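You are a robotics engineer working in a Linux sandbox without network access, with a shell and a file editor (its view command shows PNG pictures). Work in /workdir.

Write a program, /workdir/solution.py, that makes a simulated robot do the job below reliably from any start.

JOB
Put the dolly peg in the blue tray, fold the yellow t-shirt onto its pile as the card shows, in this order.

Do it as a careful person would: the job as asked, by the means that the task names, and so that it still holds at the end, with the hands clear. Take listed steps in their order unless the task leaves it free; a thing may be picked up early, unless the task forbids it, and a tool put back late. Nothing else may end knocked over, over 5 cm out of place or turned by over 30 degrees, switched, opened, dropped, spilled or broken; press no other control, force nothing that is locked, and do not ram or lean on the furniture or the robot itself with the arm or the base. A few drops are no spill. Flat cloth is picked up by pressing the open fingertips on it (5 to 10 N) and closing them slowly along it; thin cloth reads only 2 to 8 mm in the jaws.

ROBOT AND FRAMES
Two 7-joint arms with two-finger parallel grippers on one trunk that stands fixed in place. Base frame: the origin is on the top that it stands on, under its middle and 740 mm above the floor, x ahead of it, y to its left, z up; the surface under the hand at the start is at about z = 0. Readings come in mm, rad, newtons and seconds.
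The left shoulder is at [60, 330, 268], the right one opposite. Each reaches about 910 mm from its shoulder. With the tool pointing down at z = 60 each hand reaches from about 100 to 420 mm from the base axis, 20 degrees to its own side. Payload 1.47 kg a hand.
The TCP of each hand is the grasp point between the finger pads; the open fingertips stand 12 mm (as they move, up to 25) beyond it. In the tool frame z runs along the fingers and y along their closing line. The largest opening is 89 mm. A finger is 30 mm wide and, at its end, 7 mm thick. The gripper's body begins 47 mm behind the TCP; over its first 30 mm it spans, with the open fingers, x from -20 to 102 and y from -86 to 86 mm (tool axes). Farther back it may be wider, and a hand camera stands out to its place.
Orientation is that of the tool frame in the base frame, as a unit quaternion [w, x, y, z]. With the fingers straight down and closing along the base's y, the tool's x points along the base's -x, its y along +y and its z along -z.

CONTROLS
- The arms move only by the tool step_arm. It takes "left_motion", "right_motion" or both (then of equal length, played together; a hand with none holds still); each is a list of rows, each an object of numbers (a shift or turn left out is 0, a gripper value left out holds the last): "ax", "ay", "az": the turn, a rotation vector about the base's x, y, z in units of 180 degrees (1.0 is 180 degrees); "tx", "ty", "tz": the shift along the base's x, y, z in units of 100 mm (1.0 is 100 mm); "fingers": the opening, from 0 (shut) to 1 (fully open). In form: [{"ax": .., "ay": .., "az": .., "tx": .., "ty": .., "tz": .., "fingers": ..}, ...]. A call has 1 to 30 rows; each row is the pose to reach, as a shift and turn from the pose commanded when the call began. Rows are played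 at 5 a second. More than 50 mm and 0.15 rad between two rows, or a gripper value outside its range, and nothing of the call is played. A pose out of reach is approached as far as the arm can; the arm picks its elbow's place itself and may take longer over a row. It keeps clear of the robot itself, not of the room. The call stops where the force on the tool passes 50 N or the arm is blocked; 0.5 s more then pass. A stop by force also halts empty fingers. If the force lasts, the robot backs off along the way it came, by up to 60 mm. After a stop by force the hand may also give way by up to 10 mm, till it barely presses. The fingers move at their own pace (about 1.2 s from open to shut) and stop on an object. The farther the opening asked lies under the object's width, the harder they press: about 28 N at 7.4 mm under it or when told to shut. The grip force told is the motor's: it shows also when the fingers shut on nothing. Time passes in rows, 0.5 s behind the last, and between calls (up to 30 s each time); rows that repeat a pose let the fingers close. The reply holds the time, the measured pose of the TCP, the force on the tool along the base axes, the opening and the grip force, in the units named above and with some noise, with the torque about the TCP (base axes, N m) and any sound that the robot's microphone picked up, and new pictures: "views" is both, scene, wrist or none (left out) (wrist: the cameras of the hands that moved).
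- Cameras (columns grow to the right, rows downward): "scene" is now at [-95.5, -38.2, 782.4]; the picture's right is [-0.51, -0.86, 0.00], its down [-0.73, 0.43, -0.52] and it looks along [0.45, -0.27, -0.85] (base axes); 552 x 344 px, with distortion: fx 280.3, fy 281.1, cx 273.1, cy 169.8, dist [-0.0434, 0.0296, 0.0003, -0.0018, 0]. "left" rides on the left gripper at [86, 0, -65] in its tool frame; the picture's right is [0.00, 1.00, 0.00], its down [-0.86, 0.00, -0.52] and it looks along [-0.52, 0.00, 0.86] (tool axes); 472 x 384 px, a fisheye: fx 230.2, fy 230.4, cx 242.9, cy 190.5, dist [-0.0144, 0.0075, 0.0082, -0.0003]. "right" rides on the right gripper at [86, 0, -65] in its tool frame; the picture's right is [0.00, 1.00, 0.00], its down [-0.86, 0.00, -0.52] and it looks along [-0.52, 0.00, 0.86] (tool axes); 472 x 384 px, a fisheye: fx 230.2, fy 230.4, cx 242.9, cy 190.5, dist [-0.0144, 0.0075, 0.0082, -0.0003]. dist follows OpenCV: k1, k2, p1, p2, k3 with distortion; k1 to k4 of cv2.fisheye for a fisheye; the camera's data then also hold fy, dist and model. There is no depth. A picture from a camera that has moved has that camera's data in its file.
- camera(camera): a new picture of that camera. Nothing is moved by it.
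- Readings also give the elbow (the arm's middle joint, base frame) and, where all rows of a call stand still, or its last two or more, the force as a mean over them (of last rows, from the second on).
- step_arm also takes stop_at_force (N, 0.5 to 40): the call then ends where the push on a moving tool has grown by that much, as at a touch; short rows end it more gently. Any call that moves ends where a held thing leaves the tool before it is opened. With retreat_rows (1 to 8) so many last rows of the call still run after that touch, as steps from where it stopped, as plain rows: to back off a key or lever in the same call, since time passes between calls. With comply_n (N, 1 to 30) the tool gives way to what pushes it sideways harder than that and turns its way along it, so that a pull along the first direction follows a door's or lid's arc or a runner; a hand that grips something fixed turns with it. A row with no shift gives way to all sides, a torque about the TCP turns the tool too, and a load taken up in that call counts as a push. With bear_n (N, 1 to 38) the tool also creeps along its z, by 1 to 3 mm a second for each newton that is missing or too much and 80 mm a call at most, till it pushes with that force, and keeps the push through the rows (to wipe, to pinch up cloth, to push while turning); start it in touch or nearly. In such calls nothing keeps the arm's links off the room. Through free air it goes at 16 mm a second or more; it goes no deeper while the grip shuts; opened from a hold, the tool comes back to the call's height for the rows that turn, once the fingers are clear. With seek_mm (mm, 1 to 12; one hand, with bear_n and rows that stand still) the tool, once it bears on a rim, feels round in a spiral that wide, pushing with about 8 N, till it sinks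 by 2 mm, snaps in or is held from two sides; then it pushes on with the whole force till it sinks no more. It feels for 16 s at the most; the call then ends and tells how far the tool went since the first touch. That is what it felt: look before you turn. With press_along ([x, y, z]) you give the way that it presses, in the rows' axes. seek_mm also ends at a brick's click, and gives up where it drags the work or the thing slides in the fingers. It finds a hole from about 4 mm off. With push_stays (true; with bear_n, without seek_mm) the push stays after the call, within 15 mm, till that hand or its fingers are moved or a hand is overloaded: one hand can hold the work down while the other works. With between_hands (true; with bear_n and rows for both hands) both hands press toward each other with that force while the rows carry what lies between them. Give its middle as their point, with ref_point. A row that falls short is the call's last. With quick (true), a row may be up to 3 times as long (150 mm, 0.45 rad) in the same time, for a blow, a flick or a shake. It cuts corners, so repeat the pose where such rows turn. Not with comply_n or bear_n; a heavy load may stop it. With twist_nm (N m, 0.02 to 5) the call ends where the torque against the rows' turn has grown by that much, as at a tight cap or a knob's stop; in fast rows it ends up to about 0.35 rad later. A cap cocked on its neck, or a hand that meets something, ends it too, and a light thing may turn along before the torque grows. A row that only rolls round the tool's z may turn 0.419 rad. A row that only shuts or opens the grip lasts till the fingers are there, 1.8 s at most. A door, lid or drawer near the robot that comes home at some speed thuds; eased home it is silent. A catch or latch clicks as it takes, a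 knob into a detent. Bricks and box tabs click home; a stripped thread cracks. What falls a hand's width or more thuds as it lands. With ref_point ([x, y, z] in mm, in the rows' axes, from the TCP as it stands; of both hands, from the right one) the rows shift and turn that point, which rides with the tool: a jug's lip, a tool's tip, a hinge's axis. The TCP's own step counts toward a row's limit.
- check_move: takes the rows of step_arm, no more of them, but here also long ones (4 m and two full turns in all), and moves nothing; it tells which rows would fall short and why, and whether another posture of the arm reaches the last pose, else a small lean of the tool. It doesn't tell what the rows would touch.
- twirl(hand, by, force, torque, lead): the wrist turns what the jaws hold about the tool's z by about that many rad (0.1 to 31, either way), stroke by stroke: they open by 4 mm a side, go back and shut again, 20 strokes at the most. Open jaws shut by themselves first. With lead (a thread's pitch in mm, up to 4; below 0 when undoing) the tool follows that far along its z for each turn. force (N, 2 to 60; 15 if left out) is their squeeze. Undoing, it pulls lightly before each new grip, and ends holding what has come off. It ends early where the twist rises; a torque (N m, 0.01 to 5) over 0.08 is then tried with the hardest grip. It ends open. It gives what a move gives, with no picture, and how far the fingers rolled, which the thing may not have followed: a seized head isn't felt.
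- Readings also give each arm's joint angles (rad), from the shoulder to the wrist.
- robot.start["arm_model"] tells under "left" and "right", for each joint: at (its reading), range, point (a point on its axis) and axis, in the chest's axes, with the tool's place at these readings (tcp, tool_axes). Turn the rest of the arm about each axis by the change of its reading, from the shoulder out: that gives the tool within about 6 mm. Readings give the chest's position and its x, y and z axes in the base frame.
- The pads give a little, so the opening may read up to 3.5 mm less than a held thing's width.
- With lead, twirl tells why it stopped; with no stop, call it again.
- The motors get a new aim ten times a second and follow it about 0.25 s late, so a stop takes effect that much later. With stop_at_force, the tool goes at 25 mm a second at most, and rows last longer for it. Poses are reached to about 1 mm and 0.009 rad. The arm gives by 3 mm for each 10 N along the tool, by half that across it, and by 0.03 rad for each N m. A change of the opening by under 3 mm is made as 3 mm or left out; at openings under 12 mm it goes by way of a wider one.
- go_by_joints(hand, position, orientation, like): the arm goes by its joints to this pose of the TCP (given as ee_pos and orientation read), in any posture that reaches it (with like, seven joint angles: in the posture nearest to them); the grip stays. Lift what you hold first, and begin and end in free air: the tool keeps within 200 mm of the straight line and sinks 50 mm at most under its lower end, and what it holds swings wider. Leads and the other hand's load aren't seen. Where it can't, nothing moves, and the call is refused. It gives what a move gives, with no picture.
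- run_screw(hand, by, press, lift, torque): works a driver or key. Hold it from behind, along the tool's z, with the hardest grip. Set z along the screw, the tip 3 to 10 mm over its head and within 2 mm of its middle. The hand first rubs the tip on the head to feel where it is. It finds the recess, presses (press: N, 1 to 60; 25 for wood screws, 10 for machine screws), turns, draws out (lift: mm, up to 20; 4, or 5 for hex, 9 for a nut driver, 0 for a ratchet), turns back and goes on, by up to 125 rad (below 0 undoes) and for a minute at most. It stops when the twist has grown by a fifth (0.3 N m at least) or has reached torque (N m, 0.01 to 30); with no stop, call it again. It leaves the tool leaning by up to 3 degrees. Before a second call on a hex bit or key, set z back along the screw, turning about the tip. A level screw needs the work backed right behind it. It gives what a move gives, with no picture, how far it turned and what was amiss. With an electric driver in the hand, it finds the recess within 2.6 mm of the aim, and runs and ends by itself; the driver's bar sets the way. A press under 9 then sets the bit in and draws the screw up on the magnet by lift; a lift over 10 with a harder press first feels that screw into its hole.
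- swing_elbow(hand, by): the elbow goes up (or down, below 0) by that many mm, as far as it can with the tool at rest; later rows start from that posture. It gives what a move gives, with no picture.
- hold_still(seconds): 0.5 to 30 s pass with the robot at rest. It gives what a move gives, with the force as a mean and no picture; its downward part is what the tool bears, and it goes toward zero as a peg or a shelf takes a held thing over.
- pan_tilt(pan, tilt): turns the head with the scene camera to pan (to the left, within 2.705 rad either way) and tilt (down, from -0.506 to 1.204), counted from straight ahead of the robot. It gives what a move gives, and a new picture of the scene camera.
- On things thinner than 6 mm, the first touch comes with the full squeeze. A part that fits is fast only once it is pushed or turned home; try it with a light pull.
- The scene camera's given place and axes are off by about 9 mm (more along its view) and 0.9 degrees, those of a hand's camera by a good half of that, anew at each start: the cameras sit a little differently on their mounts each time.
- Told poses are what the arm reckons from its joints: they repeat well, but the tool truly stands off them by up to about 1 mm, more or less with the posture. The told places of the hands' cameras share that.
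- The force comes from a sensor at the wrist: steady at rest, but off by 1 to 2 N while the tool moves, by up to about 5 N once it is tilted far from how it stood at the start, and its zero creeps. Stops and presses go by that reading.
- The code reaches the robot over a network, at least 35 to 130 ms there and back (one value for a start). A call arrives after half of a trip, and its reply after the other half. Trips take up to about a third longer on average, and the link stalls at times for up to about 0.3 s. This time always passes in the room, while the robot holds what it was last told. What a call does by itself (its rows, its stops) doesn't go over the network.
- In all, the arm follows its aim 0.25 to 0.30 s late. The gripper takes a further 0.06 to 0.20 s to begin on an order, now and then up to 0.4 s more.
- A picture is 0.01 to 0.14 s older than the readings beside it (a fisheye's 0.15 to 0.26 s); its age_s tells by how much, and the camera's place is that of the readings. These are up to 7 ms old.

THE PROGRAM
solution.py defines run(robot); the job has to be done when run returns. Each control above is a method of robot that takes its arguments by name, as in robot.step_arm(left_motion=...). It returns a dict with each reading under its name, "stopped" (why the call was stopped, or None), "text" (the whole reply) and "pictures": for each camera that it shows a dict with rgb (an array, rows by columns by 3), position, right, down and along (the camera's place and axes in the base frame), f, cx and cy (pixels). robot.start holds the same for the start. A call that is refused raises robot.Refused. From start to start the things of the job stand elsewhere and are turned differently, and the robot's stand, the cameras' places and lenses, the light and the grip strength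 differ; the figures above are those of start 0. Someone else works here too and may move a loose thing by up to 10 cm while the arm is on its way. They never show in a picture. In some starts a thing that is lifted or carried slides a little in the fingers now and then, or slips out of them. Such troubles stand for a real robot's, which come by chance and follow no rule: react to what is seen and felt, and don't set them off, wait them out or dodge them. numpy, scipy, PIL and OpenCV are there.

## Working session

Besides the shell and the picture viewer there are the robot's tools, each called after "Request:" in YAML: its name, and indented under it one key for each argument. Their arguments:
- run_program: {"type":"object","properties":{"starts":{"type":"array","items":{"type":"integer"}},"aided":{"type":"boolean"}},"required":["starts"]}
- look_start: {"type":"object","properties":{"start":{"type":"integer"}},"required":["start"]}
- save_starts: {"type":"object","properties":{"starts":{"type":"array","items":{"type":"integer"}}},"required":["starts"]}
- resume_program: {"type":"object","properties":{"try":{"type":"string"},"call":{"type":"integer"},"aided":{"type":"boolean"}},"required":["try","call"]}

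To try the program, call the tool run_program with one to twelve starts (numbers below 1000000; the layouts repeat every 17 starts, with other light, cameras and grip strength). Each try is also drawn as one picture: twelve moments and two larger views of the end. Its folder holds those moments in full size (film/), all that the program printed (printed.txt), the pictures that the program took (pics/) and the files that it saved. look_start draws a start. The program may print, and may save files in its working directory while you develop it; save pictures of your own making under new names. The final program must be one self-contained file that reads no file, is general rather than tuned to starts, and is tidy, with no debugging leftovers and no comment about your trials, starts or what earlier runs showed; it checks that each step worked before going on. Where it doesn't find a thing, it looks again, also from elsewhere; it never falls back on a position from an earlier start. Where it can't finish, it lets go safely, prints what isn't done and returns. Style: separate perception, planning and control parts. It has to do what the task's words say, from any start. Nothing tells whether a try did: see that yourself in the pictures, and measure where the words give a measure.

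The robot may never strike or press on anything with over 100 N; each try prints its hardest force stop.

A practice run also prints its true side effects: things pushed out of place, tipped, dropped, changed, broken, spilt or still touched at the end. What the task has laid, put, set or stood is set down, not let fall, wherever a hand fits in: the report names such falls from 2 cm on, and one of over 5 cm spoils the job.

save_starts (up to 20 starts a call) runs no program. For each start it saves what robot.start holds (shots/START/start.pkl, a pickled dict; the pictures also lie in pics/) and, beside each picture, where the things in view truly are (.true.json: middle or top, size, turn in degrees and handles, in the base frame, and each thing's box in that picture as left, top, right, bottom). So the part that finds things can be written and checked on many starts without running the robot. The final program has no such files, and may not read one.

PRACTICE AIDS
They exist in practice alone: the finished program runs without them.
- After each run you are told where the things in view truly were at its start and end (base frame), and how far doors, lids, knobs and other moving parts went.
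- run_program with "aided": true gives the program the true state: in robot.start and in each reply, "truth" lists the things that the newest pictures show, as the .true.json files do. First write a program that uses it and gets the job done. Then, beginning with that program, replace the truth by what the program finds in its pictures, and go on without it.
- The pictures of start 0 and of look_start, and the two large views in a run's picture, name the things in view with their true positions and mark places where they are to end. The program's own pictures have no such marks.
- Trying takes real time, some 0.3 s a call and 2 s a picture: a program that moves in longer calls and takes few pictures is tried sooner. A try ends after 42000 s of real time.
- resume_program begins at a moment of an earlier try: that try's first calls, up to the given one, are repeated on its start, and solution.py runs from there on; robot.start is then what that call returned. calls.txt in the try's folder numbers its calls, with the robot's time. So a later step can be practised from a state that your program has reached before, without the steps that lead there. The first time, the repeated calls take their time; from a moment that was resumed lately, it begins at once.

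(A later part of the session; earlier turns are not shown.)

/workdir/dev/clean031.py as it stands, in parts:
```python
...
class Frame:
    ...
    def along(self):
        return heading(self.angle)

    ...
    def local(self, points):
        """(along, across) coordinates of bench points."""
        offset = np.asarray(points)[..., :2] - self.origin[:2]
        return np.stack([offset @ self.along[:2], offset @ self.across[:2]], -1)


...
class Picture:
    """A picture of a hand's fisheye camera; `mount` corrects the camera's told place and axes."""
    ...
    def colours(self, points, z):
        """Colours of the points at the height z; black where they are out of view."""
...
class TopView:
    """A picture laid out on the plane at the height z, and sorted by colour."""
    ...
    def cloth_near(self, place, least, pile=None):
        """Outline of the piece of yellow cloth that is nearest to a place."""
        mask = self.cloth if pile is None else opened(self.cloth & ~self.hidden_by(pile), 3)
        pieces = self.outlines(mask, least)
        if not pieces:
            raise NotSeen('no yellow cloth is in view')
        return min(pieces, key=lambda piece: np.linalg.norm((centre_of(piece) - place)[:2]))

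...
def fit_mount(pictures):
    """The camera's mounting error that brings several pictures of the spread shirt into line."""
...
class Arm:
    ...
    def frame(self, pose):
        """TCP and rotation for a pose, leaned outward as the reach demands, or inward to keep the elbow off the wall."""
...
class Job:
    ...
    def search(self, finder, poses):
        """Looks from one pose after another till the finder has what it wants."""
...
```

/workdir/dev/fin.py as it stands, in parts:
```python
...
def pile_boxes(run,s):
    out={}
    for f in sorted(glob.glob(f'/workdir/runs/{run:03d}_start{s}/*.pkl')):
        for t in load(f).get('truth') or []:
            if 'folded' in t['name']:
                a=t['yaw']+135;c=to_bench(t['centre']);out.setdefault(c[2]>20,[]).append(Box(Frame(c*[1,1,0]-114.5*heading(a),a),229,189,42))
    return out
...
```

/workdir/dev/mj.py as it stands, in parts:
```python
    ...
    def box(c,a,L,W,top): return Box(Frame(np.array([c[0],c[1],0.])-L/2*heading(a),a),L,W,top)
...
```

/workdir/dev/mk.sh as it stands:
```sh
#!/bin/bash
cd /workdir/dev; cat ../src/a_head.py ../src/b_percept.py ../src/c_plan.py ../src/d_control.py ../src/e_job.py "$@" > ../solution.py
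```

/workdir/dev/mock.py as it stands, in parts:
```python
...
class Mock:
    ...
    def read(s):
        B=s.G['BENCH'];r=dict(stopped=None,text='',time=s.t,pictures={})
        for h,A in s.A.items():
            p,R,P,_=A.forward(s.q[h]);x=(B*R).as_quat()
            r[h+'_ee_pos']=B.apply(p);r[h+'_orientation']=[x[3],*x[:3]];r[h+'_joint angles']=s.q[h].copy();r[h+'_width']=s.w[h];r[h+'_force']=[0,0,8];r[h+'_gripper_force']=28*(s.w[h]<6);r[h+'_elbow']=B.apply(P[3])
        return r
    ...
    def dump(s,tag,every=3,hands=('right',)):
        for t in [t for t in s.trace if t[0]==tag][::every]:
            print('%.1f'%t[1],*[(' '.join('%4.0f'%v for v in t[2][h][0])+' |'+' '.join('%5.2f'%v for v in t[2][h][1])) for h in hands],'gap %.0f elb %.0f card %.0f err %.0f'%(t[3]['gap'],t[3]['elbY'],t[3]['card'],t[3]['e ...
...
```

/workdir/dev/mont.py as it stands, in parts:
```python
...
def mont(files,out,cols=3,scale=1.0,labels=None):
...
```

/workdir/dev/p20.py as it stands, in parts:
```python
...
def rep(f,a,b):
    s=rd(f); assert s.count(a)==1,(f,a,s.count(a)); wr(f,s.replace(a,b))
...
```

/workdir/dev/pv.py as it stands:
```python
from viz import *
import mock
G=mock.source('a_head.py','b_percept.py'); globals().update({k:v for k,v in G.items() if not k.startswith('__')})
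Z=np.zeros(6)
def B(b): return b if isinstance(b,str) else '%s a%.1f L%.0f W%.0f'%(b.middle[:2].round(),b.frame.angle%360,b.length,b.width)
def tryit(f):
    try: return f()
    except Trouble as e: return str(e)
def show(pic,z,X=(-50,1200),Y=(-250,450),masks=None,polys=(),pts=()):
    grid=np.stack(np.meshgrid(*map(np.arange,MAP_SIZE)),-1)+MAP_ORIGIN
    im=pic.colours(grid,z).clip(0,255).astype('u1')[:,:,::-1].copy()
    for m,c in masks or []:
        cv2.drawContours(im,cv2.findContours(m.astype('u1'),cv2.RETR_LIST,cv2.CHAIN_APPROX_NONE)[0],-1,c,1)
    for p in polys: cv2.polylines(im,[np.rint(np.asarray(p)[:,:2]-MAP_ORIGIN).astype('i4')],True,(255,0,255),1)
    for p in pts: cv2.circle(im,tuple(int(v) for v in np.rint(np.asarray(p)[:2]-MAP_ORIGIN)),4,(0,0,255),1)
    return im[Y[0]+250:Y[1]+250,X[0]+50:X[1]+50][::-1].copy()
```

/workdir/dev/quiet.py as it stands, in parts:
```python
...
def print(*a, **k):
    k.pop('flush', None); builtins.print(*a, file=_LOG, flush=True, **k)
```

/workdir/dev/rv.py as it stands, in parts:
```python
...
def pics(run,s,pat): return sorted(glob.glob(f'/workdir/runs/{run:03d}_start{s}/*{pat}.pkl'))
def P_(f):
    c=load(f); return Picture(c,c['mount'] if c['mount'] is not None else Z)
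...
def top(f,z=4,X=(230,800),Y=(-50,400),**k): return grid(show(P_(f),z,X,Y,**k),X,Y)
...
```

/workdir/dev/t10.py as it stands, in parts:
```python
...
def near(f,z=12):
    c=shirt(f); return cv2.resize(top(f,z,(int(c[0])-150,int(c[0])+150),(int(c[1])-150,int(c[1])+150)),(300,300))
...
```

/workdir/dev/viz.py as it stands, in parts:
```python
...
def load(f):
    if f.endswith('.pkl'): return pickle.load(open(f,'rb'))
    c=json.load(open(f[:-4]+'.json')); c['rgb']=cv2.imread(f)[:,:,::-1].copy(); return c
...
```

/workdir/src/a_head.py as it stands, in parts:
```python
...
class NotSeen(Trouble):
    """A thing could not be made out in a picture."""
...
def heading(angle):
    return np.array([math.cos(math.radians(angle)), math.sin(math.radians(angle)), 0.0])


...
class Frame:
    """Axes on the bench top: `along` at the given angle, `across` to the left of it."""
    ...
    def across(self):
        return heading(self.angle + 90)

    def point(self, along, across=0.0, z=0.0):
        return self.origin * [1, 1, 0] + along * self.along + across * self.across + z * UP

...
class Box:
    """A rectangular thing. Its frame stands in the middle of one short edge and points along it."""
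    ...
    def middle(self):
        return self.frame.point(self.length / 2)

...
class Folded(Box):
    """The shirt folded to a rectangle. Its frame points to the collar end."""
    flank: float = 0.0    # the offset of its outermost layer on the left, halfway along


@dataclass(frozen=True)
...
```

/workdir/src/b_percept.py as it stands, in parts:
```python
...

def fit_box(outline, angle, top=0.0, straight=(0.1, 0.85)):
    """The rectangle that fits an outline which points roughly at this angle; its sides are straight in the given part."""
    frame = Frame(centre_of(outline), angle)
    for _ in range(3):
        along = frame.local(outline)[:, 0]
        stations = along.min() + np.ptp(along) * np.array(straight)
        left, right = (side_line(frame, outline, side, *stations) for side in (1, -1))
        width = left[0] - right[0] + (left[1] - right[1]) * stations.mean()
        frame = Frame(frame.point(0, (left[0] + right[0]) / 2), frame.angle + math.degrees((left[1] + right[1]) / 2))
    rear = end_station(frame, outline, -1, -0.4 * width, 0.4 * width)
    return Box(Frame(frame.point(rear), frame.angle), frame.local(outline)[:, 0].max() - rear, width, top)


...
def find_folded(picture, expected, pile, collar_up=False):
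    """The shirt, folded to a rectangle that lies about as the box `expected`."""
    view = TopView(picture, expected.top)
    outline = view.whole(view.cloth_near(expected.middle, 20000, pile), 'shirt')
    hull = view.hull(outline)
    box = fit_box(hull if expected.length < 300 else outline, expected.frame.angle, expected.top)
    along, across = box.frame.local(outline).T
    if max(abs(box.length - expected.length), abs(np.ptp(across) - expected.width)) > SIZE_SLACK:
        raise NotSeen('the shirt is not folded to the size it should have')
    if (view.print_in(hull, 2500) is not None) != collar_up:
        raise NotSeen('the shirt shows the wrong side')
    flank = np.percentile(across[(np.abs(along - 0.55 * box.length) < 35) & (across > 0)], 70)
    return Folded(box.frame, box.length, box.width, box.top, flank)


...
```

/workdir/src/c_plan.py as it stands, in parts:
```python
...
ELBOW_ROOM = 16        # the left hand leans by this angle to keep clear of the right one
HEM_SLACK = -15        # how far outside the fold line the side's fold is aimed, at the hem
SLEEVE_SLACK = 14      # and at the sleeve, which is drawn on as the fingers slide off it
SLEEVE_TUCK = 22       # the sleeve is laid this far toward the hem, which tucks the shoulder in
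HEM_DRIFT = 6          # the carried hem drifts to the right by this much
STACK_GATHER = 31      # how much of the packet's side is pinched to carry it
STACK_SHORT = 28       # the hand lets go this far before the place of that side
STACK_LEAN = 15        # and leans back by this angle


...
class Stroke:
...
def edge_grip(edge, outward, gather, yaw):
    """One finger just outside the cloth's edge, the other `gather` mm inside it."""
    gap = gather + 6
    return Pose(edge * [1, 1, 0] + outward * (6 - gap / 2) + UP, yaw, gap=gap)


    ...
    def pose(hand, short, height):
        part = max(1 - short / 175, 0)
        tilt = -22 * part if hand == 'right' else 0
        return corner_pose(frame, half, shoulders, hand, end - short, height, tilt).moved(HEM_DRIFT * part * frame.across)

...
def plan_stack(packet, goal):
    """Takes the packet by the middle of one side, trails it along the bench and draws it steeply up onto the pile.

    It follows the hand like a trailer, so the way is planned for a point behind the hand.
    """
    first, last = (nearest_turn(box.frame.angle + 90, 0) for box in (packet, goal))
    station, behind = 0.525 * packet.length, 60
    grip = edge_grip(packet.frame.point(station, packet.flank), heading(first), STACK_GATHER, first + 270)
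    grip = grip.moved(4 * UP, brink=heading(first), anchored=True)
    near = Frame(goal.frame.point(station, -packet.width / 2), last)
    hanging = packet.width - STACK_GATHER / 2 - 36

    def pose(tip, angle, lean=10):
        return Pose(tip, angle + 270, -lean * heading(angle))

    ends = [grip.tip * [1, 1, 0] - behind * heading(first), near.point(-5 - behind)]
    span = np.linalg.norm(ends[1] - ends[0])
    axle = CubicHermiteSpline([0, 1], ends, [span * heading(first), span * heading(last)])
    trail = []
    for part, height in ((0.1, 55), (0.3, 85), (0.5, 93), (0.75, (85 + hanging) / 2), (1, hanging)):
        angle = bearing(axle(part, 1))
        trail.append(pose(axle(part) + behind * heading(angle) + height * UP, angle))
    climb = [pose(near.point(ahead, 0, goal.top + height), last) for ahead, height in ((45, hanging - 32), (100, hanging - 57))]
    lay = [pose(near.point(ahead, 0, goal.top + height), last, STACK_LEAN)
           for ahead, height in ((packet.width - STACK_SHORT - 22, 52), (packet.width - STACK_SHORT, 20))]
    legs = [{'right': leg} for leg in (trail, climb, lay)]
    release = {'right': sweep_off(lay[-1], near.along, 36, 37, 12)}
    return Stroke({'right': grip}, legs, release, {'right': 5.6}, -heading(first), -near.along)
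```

View /workdir/dev/m1.png

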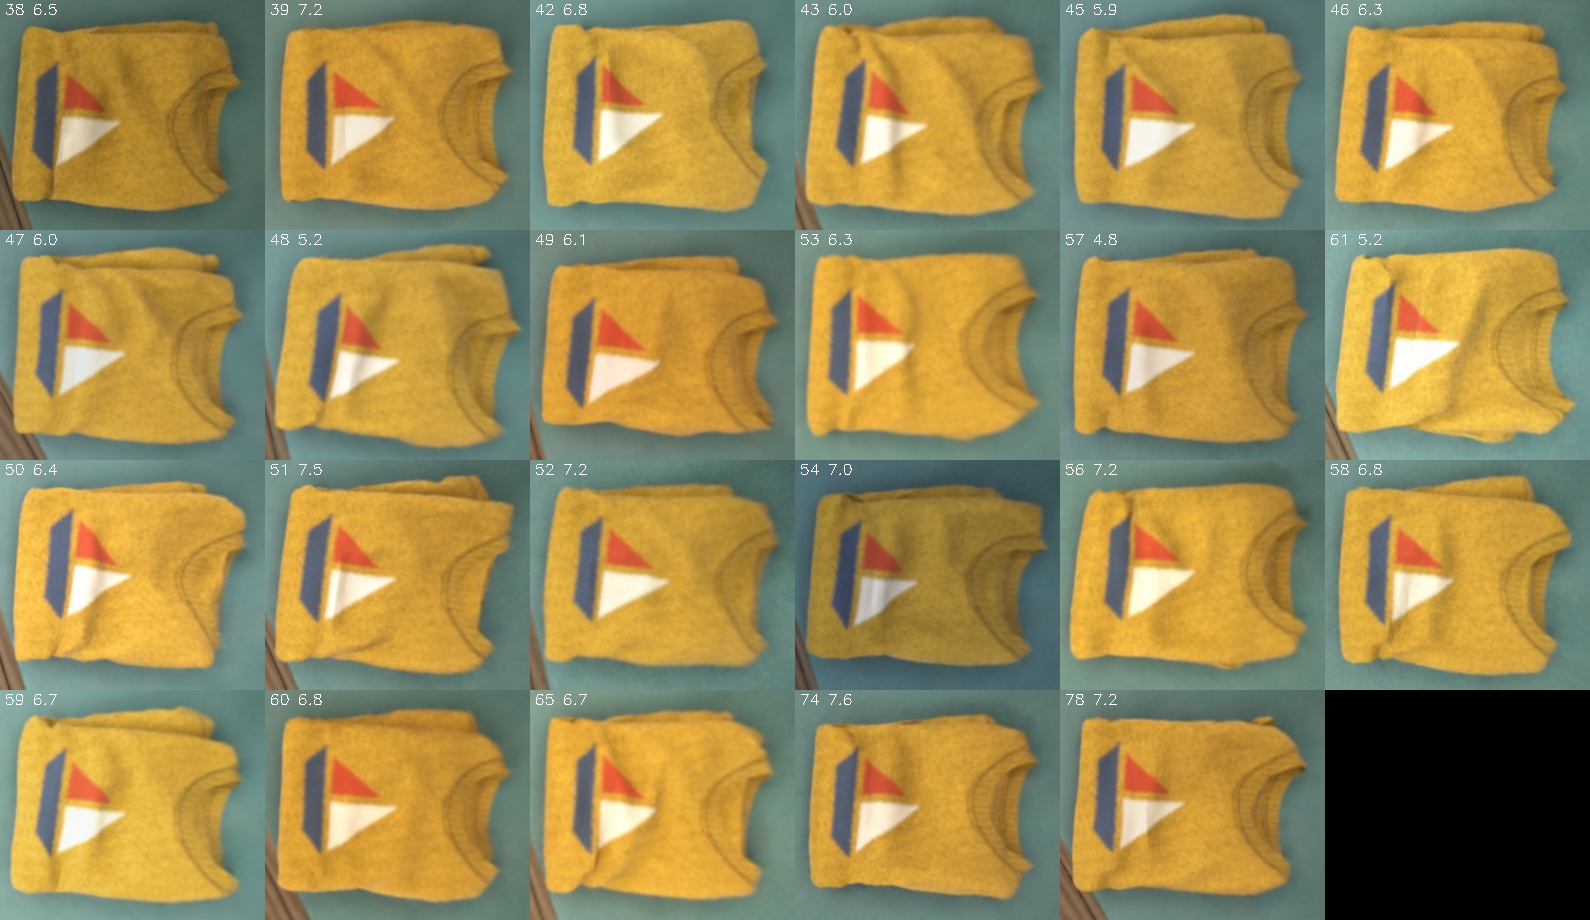

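```bash
cd /workdir/dev; export PYTHONPATH=.:$PYTHONPATH; mkdir -p old031; cp ../src/* old031/; cat > p33.py <<'EOF'
from p20 import *
rep('a_head.py',"""    flank: float = 0.0    # the offset of its outermost layer on the left, halfway along
""","""    flank: float = 0.0    # the offset of its outermost layer on the left, halfway along
    bulge: float = 0.0    # how much wider it is there than at its rear end, as when its halves lie askew
""")
rep('b_percept.py',"""    flank = np.percentile(across[(np.abs(along - 0.55 * box.length) < 35) & (across > 0)], 70)
    return Folded(box.frame, box.length, box.width, box.top, flank)
""","""    middle, rear = flanks(across[np.abs(along - 0.55 * box.length) < 35]), flanks(across[np.abs(along - 24) < 12])
    return Folded(box.frame, box.length, box.width, box.top, middle[1], np.ptp(middle) - np.ptp(rear))
""")
rep('b_percept.py',"""def fit_box(""",'''def flanks(across):
    """The right and the left edge of a part of an outline, from its points' offsets."""
    right, left = across[across < 0], across[across > 0]
    if min(len(right), len(left)) < 5:
        raise NotSeen('a side of the cloth is missing')
    return np.percentile(right, 30), np.percentile(left, 70)


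def fit_box(''')
rep('c_plan.py',"""HEM_SLACK = -15        # how far outside the fold line the side's fold is aimed, at the hem
SLEEVE_SLACK = 14      # and at the sleeve, which is drawn on as the fingers slide off it
""","""HEM_SLACK = -28        # how far outside the fold line the side is folded at the hem, which spreads when it hangs,
SLEEVE_SLACK = 27      # and at the sleeve, which is drawn on as the fingers slide off it
""")
rep('c_plan.py',"""STACK_GATHER = 31      # how much of the packet's side is pinched to carry it
STACK_SHORT = 28       # the hand lets go this far before the place of that side
STACK_LEAN = 15        # and leans back by this angle
""","""STACK_GATHER = 31      # how much of the packet's side is pinched to carry it, if its halves lie flush
STACK_LEAN = 15        # the hand leans back by this angle as it lays the packet on the pile
""")
rep('c_plan.py',"""    grip = edge_grip(packet.frame.point(station, packet.flank), heading(first), STACK_GATHER, first + 270)
""","""    gather = STACK_GATHER + float(np.clip(0.8 * (packet.bulge - 11), 0, 10))
    grip = edge_grip(packet.frame.point(station, packet.flank), heading(first), gather, first + 270)
""")
rep('c_plan.py',"hanging = packet.width - STACK_GATHER / 2 - 36","hanging, reach = packet.width - gather / 2 - 36, packet.width - gather + 3")
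rep('c_plan.py',"""    lay = [pose(near.point(ahead, 0, goal.top + height), last, STACK_LEAN)
           for ahead, height in ((packet.width - STACK_SHORT - 22, 52), (packet.width - STACK_SHORT, 20))]
""","""    lay = [pose(near.point(ahead, 0, goal.top + height), last, STACK_LEAN) for ahead, height in ((reach - 22, 52), (reach, 20))]
""")
EOF
python p33.py; ./mk.sh; grep -n "Folded(" mj.py mv.py; python mj.py 0 4 6 10 16 | tail -9
cat > t47.py <<'EOF'
from fin import *
for run in (29,30):
  for d in sorted(glob.glob(f'/workdir/runs/{run:03d}_start*')):
    s=int(d.split('start')[-1]); L=open(d+'/log.txt').read(); pile=pile_boxes(run,s)[True][-1]; o=[]
    for st,up in (('strip',False),('packet',False),('flipped',True)):
        m=re.search(r'== see_'+st+r' Box\(F\((-?\d+),(-?\d+) a(-?[\d.]+)\).*? L(\d+) W(\d+) top(\d+)',L)
        if not m: continue
        x,y,a,l,w,t=map(float,m.groups()); b=find_folded(P_(pics(run,s,'_see_'+st)[-1]),Box(Frame(np.array([x,y,0]),a),l,w,t),pile,up); o.append('W%.0f fl%.0f b%.0f'%(b.width,b.flank,b.bulge))
    print(run,s,*o,sep=' | ')
EOF
python t47.py
```

```text
calibrate  gap=253(0) elbY=-254(0) col=198(10) card=10(16) llim=98(0) llean=-0(16) rlim=46(6) rlean=-2(0) err=-0(0) t=14(0)
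stow_peg   gap=160(0) elbY=-247(16) col=190(16) card=117(6) llim=112(0) llean=-0(4) rlim=35(16) rlean=-13(16) err=-0(4) t=45(16)
see_pile   gap=87(0) elbY=-227(16) col=247(16) card=82(10) llim=112(0) llean=-0(4) rlim=79(4) rlean=-28(16) err=-0(16) t=233(16)
           gap=253(0) elbY=-208(0) col=265(0) card=113(10) llim=112(0) llean=-0(4) rlim=66(0) rlean=-24(16) err=-0(16) t=184(16)
turn_over  gap=179(10) elbY=-223(0) col=160(0) card=25(6) llim=86(10) llean=-23(4) rlim=30(0) rlean=-28(10) err=-0(0) t=87(16)
fold_side  gap=91(6) elbY=-188(0) col=92(4) card=93(10) llim=112(0) llean=-20(0) rlim=49(0) rlean=-12(0) err=-0(0) t=112(16)
fold_hem   gap=48(6) elbY=-222(0) col=149(0) card=116(0) llim=89(10) llean=-26(0) rlim=20(0) rlean=-22(0) err=-0(6) t=141(16)
flip       gap=48(4) elbY=-307(6) col=116(6) card=89(6) llim=27(6) llean=-26(10) rlim=3(0) rlean=-15(10) err=-0(0) t=174(16)
stack      gap=330(10) elbY=-158(6) col=337(6) card=52(10) llim=112(0) llean=-0(4) rlim=88(6) rlean=-33(16) err=-0(4) t=229(16)
29 | 38 | W169 fl86 b0 | W184 fl94 b4 | W185 fl92 b14
29 | 39 | W171 fl87 b7 | W184 fl94 b-1 | W183 fl94 b16
29 | 42 | W170 fl87 b-2 | W188 fl95 b-4 | W185 fl90 b1
29 | 43 | W170 fl87 b1 | W188 fl95 b2 | W191 fl98 b17
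29 | 45 | W166 fl85 b-1 | W188 fl95 b8 | W192 fl100 b25
29 | 46 | W169 fl86 b1 | W187 fl94 b1 | W183 fl93 b13
29 | 47 | W173 fl88 b-1 | W192 fl97 b-2 | W189 fl97 b16
29 | 48 | W167 fl85 b2 | W180 fl91 b1 | W191 fl98 b29
29 | 49 | W153 fl79 b2 | W170 fl87 b5 | W172 fl89 b18
29 | 53 | W172 fl90 b3 | W182 fl91 b-5 | W183 fl91 b8
29 | 57 | W171 fl88 b6 | W188 fl95 b4 | W187 fl95 b16
29 | 61 | W171 fl88 b2 | W184 fl92 b-5 | W187 fl94 b15
30 | 50 | W167 fl85 b-4 | W182 fl92 b-0 | W181 fl91 b13
30 | 51 | W167 fl87 b3 | W185 fl94 b1 | W189 fl94 b17
30 | 52 | W168 fl86 b8 | W186 fl93 b-2 | W179 fl90 b7
30 | 54 | W159 fl81 b3 | W173 fl87 b-1 | W174 fl89 b14
30 | 55
30 | 56 | W158 fl81 b3 | W175 fl88 b-3 | W178 fl89 b14
30 | 58 | W168 fl87 b1 | W187 fl94 b1 | W190 fl96 b20
30 | 59 | W165 fl86 b4 | W178 fl89 b-4 | W187 fl95 b16
30 | 60 | W167 fl87 b11 | W184 fl93 b-3 | W186 fl95 b16
30 | 65 | W166 fl86 b1 | W184 fl92 b-6 | W184 fl93 b12
30 | 74 | W162 fl82 b-4 | W178 fl90 b4 | W175 fl89 b14
30 | 78 | W167 fl86 b5 | W178 fl90 b-5 | W177 fl85 b-0
```

```bash
cd /workdir/dev; export PYTHONPATH=.:$PYTHONPATH; sed -i 's/(packet.bulge - 11)/(packet.bulge - 14)/' ../src/c_plan.py; ./mk.sh; python mj.py 0 | tail -2; cp ../solution.py clean033.py; md5sum ../solution.py
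```

```text
flip       gap=48(0) elbY=-285(0) col=147(0) card=142(0) llim=32(0) llean=-25(0) rlim=3(0) rlean=-15(0) err=-0(0) t=175(0)
stack      gap=330(0) elbY=-123(0) col=338(0) card=64(0) llim=112(0) llean=-0(0) rlim=90(0) rlean=-20(0) err=-0(0) t=231(0)
63aca279a5957f24193e221ede7b3109  ../solution.py
```

Request:
run_program:
  starts: [76,77,79,81,82,85,86,87,89,91,95,103]

```text
start 76: the program ran to its end; ended at 175 s after 123 calls; force stops 0; side effects: none; picture: runs/033_start76/film.png
truly, at the start (base frame, mm): dolly peg middle [634.0, -295.0, 8.0], turned 58.0 degrees; dolly tray top [236.0, -4.0, 4.0], turned 171.0 degrees; yellow t-shirt middle [377.0, -259.0, 2.0], its own corners (two of the hem, then the upper outer ends) [[659.0, -213.0, 2.0], [424.0, 22.0, 2.0], [118.0, -162.0, 3.0], [475.0, -519.0, 3.0]], the middle of its top edge [234.0, -402.0, 2.0], 100% lying open; folding card middle [358.0, -735.0, 133.0], turned 129.0 degrees; blue tray middle [236.0, -4.0, 15.0], turned 171.0 degrees; folded yellow t-shirt middle [682.0, -572.0, 31.0], turned 137.0 degrees
truly, at the end (base frame, mm): dolly peg middle [237.0, -2.0, 12.0], turned 80.0 degrees; dolly tray top [236.0, -4.0, 4.0], turned 171.0 degrees; yellow t-shirt middle [445.0, -286.0, 10.0], its own corners (two of the hem, then the upper outer ends) [[299.0, -113.0, 10.0], [309.0, -104.0, 13.0], [470.0, -377.0, 14.0], [542.0, -355.0, 19.0]], the middle of its top edge [553.0, -457.0, 2.0], 45% lying open; blue tray middle [236.0, -4.0, 15.0], turned 171.0 degrees
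Not done: folding the yellow t-shirt onto its pile (a move was refused (it found no way there; nothing moved)).

start 77: the program ran to its end; ended at 183 s after 125 calls; force stops 0; side effects: none; picture: runs/033_start77/film.png
truly, at the start (base frame, mm): dolly peg middle [630.0, -435.0, 8.0], turned -126.0 degrees; dolly tray top [198.0, -33.0, 4.0], turned 161.0 degrees; yellow t-shirt middle [413.0, -294.0, 2.0], its own corners (two of the hem, then the upper outer ends) [[694.0, -248.0, 2.0], [459.0, -13.0, 2.0], [153.0, -197.0, 3.0], [510.0, -554.0, 3.0]], the middle of its top edge [269.0, -438.0, 2.0], 100% lying open; folding card middle [429.0, -807.0, 133.0], turned 131.0 degrees; blue tray middle [198.0, -33.0, 15.0], turned 161.0 degrees; folded yellow t-shirt middle [739.0, -597.0, 31.0], turned 111.0 degrees; folded yellow t-shirt middle [746.0, -602.0, 10.0], turned 108.0 degrees
truly, at the end (base frame, mm): dolly peg middle [198.0, -36.0, 12.0], turned -110.0 degrees; dolly tray top [198.0, -33.0, 4.0], turned 161.0 degrees; yellow t-shirt middle [451.0, -292.0, 10.0], its own corners (two of the hem, then the upper outer ends) [[293.0, -127.0, 6.0], [303.0, -121.0, 12.0], [473.0, -381.0, 16.0], [540.0, -368.0, 18.0]], the middle of its top edge [567.0, -459.0, 2.0], 43% lying open; blue tray middle [198.0, -33.0, 15.0], turned 161.0 degrees
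Not done: folding the yellow t-shirt onto its pile (a move was refused (it found no way there; nothing moved)).

start 79: the program ran to its end; ended at 178 s after 125 calls; force stops 0; side effects: none; picture: runs/033_start79/film.png
truly, at the start (base frame, mm): dolly peg middle [641.0, -484.0, 8.0], turned -136.0 degrees; dolly tray top [181.0, -54.0, 4.0], turned 126.0 degrees; yellow t-shirt middle [413.0, -294.0, 2.0], its own corners (two of the hem, then the upper outer ends) [[694.0, -248.0, 2.0], [459.0, -13.0, 2.0], [153.0, -197.0, 3.0], [510.0, -554.0, 3.0]], the middle of its top edge [269.0, -438.0, 2.0], 100% lying open; folding card middle [459.0, -747.0, 133.0], turned 133.0 degrees; blue tray middle [181.0, -54.0, 15.0], turned 126.0 degrees; folded yellow t-shirt middle [733.0, -619.0, 31.0], turned 143.0 degrees
truly, at the end (base frame, mm): dolly peg middle [178.0, -59.0, 12.0], turned -144.0 degrees; dolly tray top [181.0, -54.0, 4.0], turned 126.0 degrees; yellow t-shirt middle [436.0, -275.0, 10.0], its own corners (two of the hem, then the upper outer ends) [[317.0, -104.0, 6.0], [293.0, -98.0, 12.0], [458.0, -363.0, 17.0], [529.0, -349.0, 20.0]], the middle of its top edge [550.0, -444.0, 2.0], 44% lying open; blue tray middle [181.0, -54.0, 15.0], turned 126.0 degrees
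Not done: folding the yellow t-shirt onto its pile (a move was refused (it found no way there; nothing moved)).

start 81: the program ran to its end; ended at 181 s after 124 calls; force stops 0; side effects: none; picture: runs/033_start81/film.png
truly, at the start (base frame, mm): dolly peg middle [600.0, -334.0, 8.0], turned -145.0 degrees; dolly tray top [236.0, 24.0, 4.0], turned 117.0 degrees; yellow t-shirt middle [377.0, -259.0, 2.0], its own corners (two of the hem, then the upper outer ends) [[659.0, -213.0, 2.0], [424.0, 22.0, 2.0], [118.0, -162.0, 3.0], [475.0, -519.0, 3.0]], the middle of its top edge [234.0, -402.0, 2.0], 100% lying open; folding card middle [370.0, -722.0, 133.0], turned 133.0 degrees; blue tray middle [236.0, 24.0, 15.0], turned 117.0 degrees; folded yellow t-shirt middle [708.0, -550.0, 31.0], turned 103.0 degrees; folded yellow t-shirt middle [715.0, -554.0, 10.0], turned 100.0 degrees
truly, at the end (base frame, mm): dolly peg middle [235.0, 21.0, 12.0], turned -153.0 degrees; dolly tray top [236.0, 24.0, 4.0], turned 117.0 degrees; yellow t-shirt middle [441.0, -281.0, 10.0], its own corners (two of the hem, then the upper outer ends) [[301.0, -105.0, 7.0], [294.0, -108.0, 21.0], [468.0, -372.0, 16.0], [534.0, -353.0, 18.0]], the middle of its top edge [552.0, -451.0, 2.0], 43% lying open; blue tray middle [236.0, 24.0, 15.0], turned 117.0 degrees
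Not done: folding the yellow t-shirt onto its pile (a move was refused (it found no way there; nothing moved)).

start 82: the program ran to its end; ended at 190 s after 122 calls; force stops 0; side effects: none; picture: runs/033_start82/film.png
truly, at the start (base frame, mm): dolly peg middle [615.0, -438.0, 8.0], turned -159.0 degrees; dolly tray top [222.0, -54.0, 4.0], turned 123.0 degrees; yellow t-shirt middle [413.0, -294.0, 2.0], its own corners (two of the hem, then the upper outer ends) [[694.0, -248.0, 2.0], [459.0, -13.0, 2.0], [153.0, -197.0, 3.0], [510.0, -554.0, 3.0]], the middle of its top edge [269.0, -438.0, 2.0], 100% lying open; blue tray middle [222.0, -54.0, 15.0], turned 123.0 degrees
truly, at the end (base frame, mm): dolly peg middle [219.0, -56.0, 12.0], turned -147.0 degrees; dolly tray top [222.0, -54.0, 4.0], turned 123.0 degrees; yellow t-shirt middle [446.0, -293.0, 10.0], its own corners (two of the hem, then the upper outer ends) [[322.0, -111.0, 7.0], [300.0, -117.0, 17.0], [477.0, -382.0, 16.0], [543.0, -368.0, 19.0]], the middle of its top edge [557.0, -462.0, 2.0], 43% lying open; blue tray middle [222.0, -54.0, 15.0], turned 123.0 degrees
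Not done: folding the yellow t-shirt onto its pile (a move was refused (it found no way there; nothing moved)).

start 85: the program ran to its end; ended at 179 s after 125 calls; force stops 0; side effects: none; picture: runs/033_start85/film.png
truly, at the start (base frame, mm): dolly peg middle [642.0, -356.0, 8.0], turned -111.0 degrees; dolly tray top [206.0, 18.0, 4.0], turned 109.0 degrees; yellow t-shirt middle [377.0, -259.0, 2.0], its own corners (two of the hem, then the upper outer ends) [[659.0, -213.0, 2.0], [424.0, 22.0, 2.0], [118.0, -162.0, 3.0], [475.0, -519.0, 3.0]], the middle of its top edge [234.0, -402.0, 2.0], 100% lying open; folding card middle [363.0, -704.0, 133.0], turned 128.0 degrees; blue tray middle [206.0, 18.0, 15.0], turned 109.0 degrees
truly, at the end (base frame, mm): dolly peg middle [205.0, 16.0, 12.0], turned -161.0 degrees; dolly tray top [206.0, 18.0, 4.0], turned 109.0 degrees; yellow t-shirt middle [438.0, -281.0, 10.0], its own corners (two of the hem, then the upper outer ends) [[305.0, -103.0, 8.0], [284.0, -114.0, 17.0], [464.0, -376.0, 17.0], [532.0, -349.0, 16.0]], the middle of its top edge [555.0, -447.0, 2.0], 43% lying open; blue tray middle [206.0, 18.0, 15.0], turned 109.0 degrees
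Not done: folding the yellow t-shirt onto its pile (a move was refused (it found no way there; nothing moved)).

start 86: the program ran to its end; ended at 191 s after 123 calls; force stops 0; side effects: none; picture: runs/033_start86/film.png
truly, at the start (base frame, mm): dolly peg middle [668.0, -346.0, 8.0], turned 178.0 degrees; dolly tray top [348.0, -30.0, 4.0], turned 130.0 degrees; yellow t-shirt middle [413.0, -294.0, 2.0], its own corners (two of the hem, then the upper outer ends) [[694.0, -248.0, 2.0], [459.0, -13.0, 2.0], [153.0, -197.0, 3.0], [510.0, -554.0, 3.0]], the middle of its top edge [269.0, -438.0, 2.0], 100% lying open; folding card middle [314.0, -692.0, 133.0], turned 138.0 degrees; blue tray middle [348.0, -30.0, 15.0], turned 130.0 degrees; folded yellow t-shirt middle [725.0, -583.0, 31.0], turned 122.0 degrees; folded yellow t-shirt middle [727.0, -583.0, 10.0], turned 119.0 degrees
truly, at the end (base frame, mm): dolly peg middle [345.0, -33.0, 12.0], turned -140.0 degrees; dolly tray top [348.0, -30.0, 4.0], turned 130.0 degrees; yellow t-shirt middle [479.0, -324.0, 9.0], its own corners (two of the hem, then the upper outer ends) [[356.0, -153.0, 6.0], [335.0, -148.0, 18.0], [505.0, -411.0, 15.0], [575.0, -398.0, 18.0]], the middle of its top edge [589.0, -494.0, 2.0], 44% lying open; blue tray middle [348.0, -30.0, 15.0], turned 130.0 degrees
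Not done: folding the yellow t-shirt onto its pile (a move was refused (it found no way there; nothing moved)).

start 87: the program ran to its end; ended at 174 s after 123 calls; force stops 0; side effects: none; picture: runs/033_start87/film.png
truly, at the start (base frame, mm): dolly peg middle [711.0, -318.0, 8.0], turned -131.0 degrees; dolly tray top [211.0, -72.0, 4.0], turned 130.0 degrees; yellow t-shirt middle [413.0, -294.0, 2.0], its own corners (two of the hem, then the upper outer ends) [[694.0, -248.0, 2.0], [459.0, -13.0, 2.0], [153.0, -197.0, 3.0], [510.0, -554.0, 3.0]], the middle of its top edge [269.0, -438.0, 2.0], 100% lying open; folding card middle [452.0, -780.0, 133.0], turned 129.0 degrees; blue tray middle [211.0, -72.0, 15.0], turned 130.0 degrees; folded yellow t-shirt middle [687.0, -603.0, 31.0], turned 130.0 degrees
truly, at the end (base frame, mm): dolly peg middle [207.0, -76.0, 12.0], turned -139.0 degrees; dolly tray top [211.0, -72.0, 4.0], turned 130.0 degrees; yellow t-shirt middle [463.0, -307.0, 10.0], its own corners (two of the hem, then the upper outer ends) [[333.0, -128.0, 7.0], [317.0, -137.0, 17.0], [485.0, -403.0, 17.0], [551.0, -379.0, 17.0]], the middle of its top edge [573.0, -477.0, 2.0], 43% lying open; blue tray middle [211.0, -72.0, 15.0], turned 130.0 degrees
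Not done: folding the yellow t-shirt onto its pile (a move was refused (it found no way there; nothing moved)).

start 89: the program ran to its end; ended at 174 s after 125 calls; force stops 0; side effects: none; picture: runs/033_start89/film.png
truly, at the start (base frame, mm): dolly peg middle [665.0, -393.0, 8.0], turned -126.0 degrees; dolly tray top [212.0, -28.0, 4.0], turned 141.0 degrees; yellow t-shirt middle [413.0, -294.0, 2.0], its own corners (two of the hem, then the upper outer ends) [[694.0, -248.0, 2.0], [459.0, -13.0, 2.0], [153.0, -197.0, 3.0], [510.0, -554.0, 3.0]], the middle of its top edge [269.0, -438.0, 2.0], 100% lying open; folding card middle [465.0, -758.0, 133.0], turned 134.0 degrees; blue tray middle [212.0, -28.0, 15.0], turned 141.0 degrees
truly, at the end (base frame, mm): dolly peg middle [210.0, -31.0, 12.0], turned -129.0 degrees; dolly tray top [212.0, -28.0, 4.0], turned 141.0 degrees; yellow t-shirt middle [436.0, -281.0, 9.0], its own corners (two of the hem, then the upper outer ends) [[300.0, -102.0, 8.0], [295.0, -103.0, 18.0], [465.0, -369.0, 16.0], [537.0, -352.0, 16.0]], the middle of its top edge [545.0, -452.0, 2.0], 44% lying open; blue tray middle [212.0, -28.0, 15.0], turned 141.0 degrees
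Not done: folding the yellow t-shirt onto its pile (a move was refused (it found no way there; nothing moved)).

start 91: the program ran to its end; ended at 177 s after 124 calls; force stops 0; side effects: none; picture: runs/033_start91/film.png
truly, at the start (base frame, mm): dolly peg middle [729.0, -387.0, 8.0], turned -127.0 degrees; dolly tray top [202.0, -37.0, 4.0], turned 167.0 degrees; yellow t-shirt middle [413.0, -294.0, 2.0], its own corners (two of the hem, then the upper outer ends) [[694.0, -248.0, 2.0], [459.0, -13.0, 2.0], [153.0, -197.0, 3.0], [510.0, -554.0, 3.0]], the middle of its top edge [269.0, -438.0, 2.0], 100% lying open; folding card middle [468.0, -789.0, 133.0], turned 139.0 degrees; blue tray middle [202.0, -37.0, 15.0], turned 167.0 degrees
truly, at the end (base frame, mm): dolly peg middle [203.0, -38.0, 12.0], turned -103.0 degrees; dolly tray top [202.0, -37.0, 4.0], turned 167.0 degrees; yellow t-shirt middle [454.0, -297.0, 10.0], its own corners (two of the hem, then the upper outer ends) [[326.0, -124.0, 7.0], [312.0, -118.0, 19.0], [476.0, -383.0, 17.0], [551.0, -371.0, 16.0]], the middle of its top edge [567.0, -467.0, 2.0], 44% lying open; blue tray middle [202.0, -37.0, 15.0], turned 167.0 degrees
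Not done: folding the yellow t-shirt onto its pile (a move was refused (it found no way there; nothing moved)).

start 95: the program ran to its end; ended at 277 s after 196 calls; force stops 0; side effects: none; picture: runs/033_start95/film.png
truly, at the start (base frame, mm): dolly peg middle [635.0, -478.0, 8.0], turned -126.0 degrees; dolly tray top [242.0, -54.0, 4.0], turned 140.0 degrees; yellow t-shirt middle [413.0, -294.0, 2.0], its own corners (two of the hem, then the upper outer ends) [[694.0, -248.0, 2.0], [459.0, -13.0, 2.0], [153.0, -197.0, 3.0], [510.0, -554.0, 3.0]], the middle of its top edge [269.0, -438.0, 2.0], 100% lying open; folding card middle [295.0, -668.0, 133.0], turned 137.0 degrees; blue tray middle [242.0, -54.0, 15.0], turned 140.0 degrees
truly, at the end (base frame, mm): dolly peg middle [239.0, -56.0, 12.0], turned -130.0 degrees; dolly tray top [242.0, -54.0, 4.0], turned 140.0 degrees; yellow t-shirt middle [756.0, -582.0, 56.0], its own corners (two of the hem, then the upper outer ends) [[693.0, -678.0, 49.0], [663.0, -583.0, 45.0], [698.0, -590.0, 51.0], [696.0, -583.0, 58.0]], the middle of its top edge [673.0, -665.0, 43.0], 29% lying open; folded yellow t-shirt middle [768.0, -602.0, 31.0], turned 103.0 degrees; folded yellow t-shirt middle [775.0, -607.0, 10.0], turned 100.0 degrees; blue tray middle [242.0, -54.0, 15.0], turned 140.0 degrees
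Not done: folding the yellow t-shirt onto its pile (it lies on the pile, but with a corner 31 mm off).

start 103: the program ran to its end; ended at 179 s after 123 calls; force stops 0; side effects: none; picture: runs/033_start103/film.png
truly, at the start (base frame, mm): dolly peg middle [668.0, -346.0, 8.0], turned 178.0 degrees; dolly tray top [348.0, -30.0, 4.0], turned 130.0 degrees; yellow t-shirt middle [413.0, -294.0, 2.0], its own corners (two of the hem, then the upper outer ends) [[694.0, -248.0, 2.0], [459.0, -13.0, 2.0], [153.0, -197.0, 3.0], [510.0, -554.0, 3.0]], the middle of its top edge [269.0, -438.0, 2.0], 100% lying open; folding card middle [314.0, -692.0, 133.0], turned 138.0 degrees; blue tray middle [348.0, -30.0, 15.0], turned 130.0 degrees; folded yellow t-shirt middle [725.0, -583.0, 31.0], turned 122.0 degrees
truly, at the end (base frame, mm): dolly peg middle [347.0, -32.0, 12.0], turned -140.0 degrees; dolly tray top [348.0, -30.0, 4.0], turned 130.0 degrees; yellow t-shirt middle [481.0, -322.0, 10.0], its own corners (two of the hem, then the upper outer ends) [[353.0, -143.0, 7.0], [331.0, -149.0, 17.0], [505.0, -407.0, 16.0], [573.0, -398.0, 19.0]], the middle of its top edge [594.0, -490.0, 2.0], 43% lying open; blue tray middle [348.0, -30.0, 15.0], turned 130.0 degrees
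Not done: folding the yellow t-shirt onto its pile (a move was refused (it found no way there; nothing moved)).
```

```bash
cd /workdir/runs; tail -22 033_start76/calls.txt | tr '\n' ';'; echo; ls 033_start76/pics | grep png | tr '\n' ' '; cd ../dev; export PYTHONPATH=.:$PYTHONPATH; cat > cr.py <<'EOF'
"""clean runs: pictures from pics/, perception redone offline"""
from pv import *
import json,pickle,re,os
from PIL import Image
def shots(run,s):
    fs=sorted(glob.glob(f'/workdir/runs/{run:03d}_start{s}/pics/*_right.json'))[1:]
    return [dict(json.load(open(f)),rgb=np.array(Image.open(f[:-4]+'png').convert('RGB')),name=os.path.basename(f)[:3]) for f in fs]
def starts(run): return sorted(int(d.split('start')[-1]) for d in glob.glob(f'/workdir/runs/{run:03d}_start*'))
def session(run,s):
    f=f'/workdir/dev/cache/{run}_{s}.pkl'; os.makedirs('/workdir/dev/cache',exist_ok=True)
    if not os.path.exists(f):
        sh=shots(run,s); pickle.dump((sh,fit_mount([Picture(x,Z) for x in sh[1:5]])),open(f,'wb'))
    sh,m=pickle.load(open(f,'rb')); return [Picture(x,m) for x in sh]
def inframe(P,frame,z,A=(-40,270),C=(-140,140),res=1,boxes=()):
    a,c=np.meshgrid(np.arange(*A,res),np.arange(C[1],C[0],-res))
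    im=P.colours(frame.origin[:2]+a[...,None]*frame.along[:2]+c[...,None]*frame.across[:2],z).clip(0,255).astype('u1')[:,:,::-1].copy()
    for b,col in boxes:
        l=frame.local(b.corners); cv2.polylines(im,[np.rint(np.c_[(l[:,0]-A[0])/res,(C[1]-l[:,1])/res]).astype('i4')],True,col,1)
    return im
def widths(P,box,st,pile=None):
    v=TopView(P,box.top); a,c=box.frame.local(v.cloth_near(box.middle,20000,pile)).T
    return [round(float(np.ptp(c[np.abs(a-x)<6]))) for x in st]
EOF
cat > t48.py <<'EOF'
from cr import *
ims=[];lab=[]
for s in starts(33):
    P=session(33,s); p=P[-1] if s!=95 else P[-10]
    pile=Box(Frame(np.array([1000.,200,0]),-90),219,180,40)
    b=find_folded(p,Box(Frame(np.array([320.,165,0]),-14),447,184,6),pile)
    print(s,len(P),p.shot['name'],b.frame.origin.round(),'a%.1f L%.0f W%.0f'%(b.frame.angle,b.length,b.width),widths(p,b,(15,110,220,330,380),pile))
    ims.append(inframe(p,b.frame,6,A=(-20,470),C=(-115,115)));lab.append(str(s))
mont(ims,'m1.png',3,1,lab)
EOF
python t48.py; grep -h "^== fold_hem" ../runs/0{29,30}_*/log.txt | cut -c1-70
```

```text
99 134.9 s step_arm;100 136.1 s step_arm;101 138.1 s step_arm;102 139.9 s go_by_joints;103 141.9 s go_by_joints;104 143.7 s step_arm;105 144.8 s hold_still;106 144.8 s camera;107 149.5 s go_by_joints;108 150.6 s hold_still;109 151.3 s go_by_joints;110 155.7 s go_by_joints;111 156.8 s hold_still;112 156.8 s camera;113 161.4 s go_by_joints;114 162.5 s hold_still;115 163.3 s go_by_joints;116 167.7 s go_by_joints;117 168.8 s hold_still;118 168.8 s camera;119 173.5 s go_by_joints;120 174.6 s hold_still;
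000_left.png 000_right.png 000_scene.png 005_right.png 008_right.png 012_right.png 015_right.png 019_right.png 022_right.png 026_right.png 029_right.png 042_right.png 051_right.png 055_right.png 058_right.png 062_right.png 066_right.png 071_right.png 103_right.png 108_right.png 128_right.png 136_right.png 144_right.png 76 20 144 [292. 150.   0.] a-11.3 L446 W153 [161, 148, 153, 161, 174]
77 20 146 [299. 148.   0.] a-10.8 L446 W146 [154, 150, 143, 148, 164]
79 20 146 [277. 155.   0.] a-12.3 L444 W145 [146, 142, 142, 157, 169]
81 20 146 [285. 155.   0.] a-12.4 L448 W145 [146, 142, 143, 154, 167]
82 20 145 [295. 145.   0.] a-11.1 L447 W147 [146, 141, 143, 158, 176]
85 20 148 [282. 151.   0.] a-11.3 L446 W144 [147, 143, 145, 145, 159]
86 20 145 [341. 149.   0.] a-11.9 L445 W149 [143, 142, 144, 162, 177]
87 20 144 [317. 153.   0.] a-12.4 L448 W146 [149, 145, 144, 152, 167]
89 20 146 [281. 152.   0.] a-12.2 L447 W150 [149, 147, 150, 153, 167]
91 20 146 [306. 155.   0.] a-12.6 L447 W146 [146, 143, 144, 155, 166]
95 27 132 [322. 151.   0.] a-11.0 L444 W152 [150, 144, 149, 166, 180]
103 20 145 [339. 149.   0.] a-11.3 L446 W143 [140, 139, 142, 152, 169]
== fold_hem Box(F(296,171 a-14.4) mid [509. 116.] L441 W169 top6) flan
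== fold_hem Box(F(330,171 a-14.5) mid [543. 116.] L441 W171 top6) flan
== fold_hem Box(F(303,165 a-12.4) mid [518. 118.] L440 W170 top6) flan
== fold_hem Box(F(304,169 a-13.5) mid [519. 117.] L442 W170 top6) flan
== fold_hem Box(F(286,167 a-12.5) mid [503. 119.] L444 W166 top6) flan
== fold_hem Box(F(292,170 a-13.6) mid [507. 118.] L443 W169 top6) flan
== fold_hem Box(F(286,164 a-12.6) mid [498. 117.] L436 W173 top6) flan
== fold_hem Box(F(304,172 a-14.0) mid [519. 118.] L444 W167 top6) flan
== fold_hem Box(F(302,172 a-14.6) mid [516. 117.] L442 W153 top6) flan
== fold_hem Box(F(323,170 a-14.1) mid [538. 116.] L443 W172 top6) flan
== fold_hem Box(F(301,161 a-11.7) mid [516. 116.] L440 W171 top6) flan
== fold_hem Box(F(330,170 a-14.0) mid [542. 117.] L438 W171 top6) flan
== fold_hem Box(F(298,167 a-12.9) mid [512. 119.] L439 W167 top6) flan
== fold_hem Box(F(281,162 a-11.6) mid [496. 117.] L439 W167 top6) flan
== fold_hem Box(F(351,172 a-13.7) mid [567. 120.] L445 W168 top6) flan
== fold_hem Box(F(278,162 a-12.5) mid [496. 114.] L447 W159 top6) flan
== fold_hem Box(F(304,160 a-11.5) mid [522. 116.] L445 W158 top6) flan
== fold_hem Box(F(281,168 a-13.2) mid [498. 117.] L445 W168 top6) flan
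== fold_hem Box(F(301,170 a-13.8) mid [515. 117.] L441 W165 top6) flan
== fold_hem Box(F(297,165 a-12.7) mid [513. 116.] L444 W167 top6) flan
== fold_hem Box(F(298,166 a-12.9) mid [513. 117.] L441 W166 top6) flan
== fold_hem Box(F(325,172 a-14.1) mid [539. 118.] L442 W162 top6) flan
== fold_hem Box(F(328,165 a-12.3) mid [543. 118.] L441 W167 top6) flan
```

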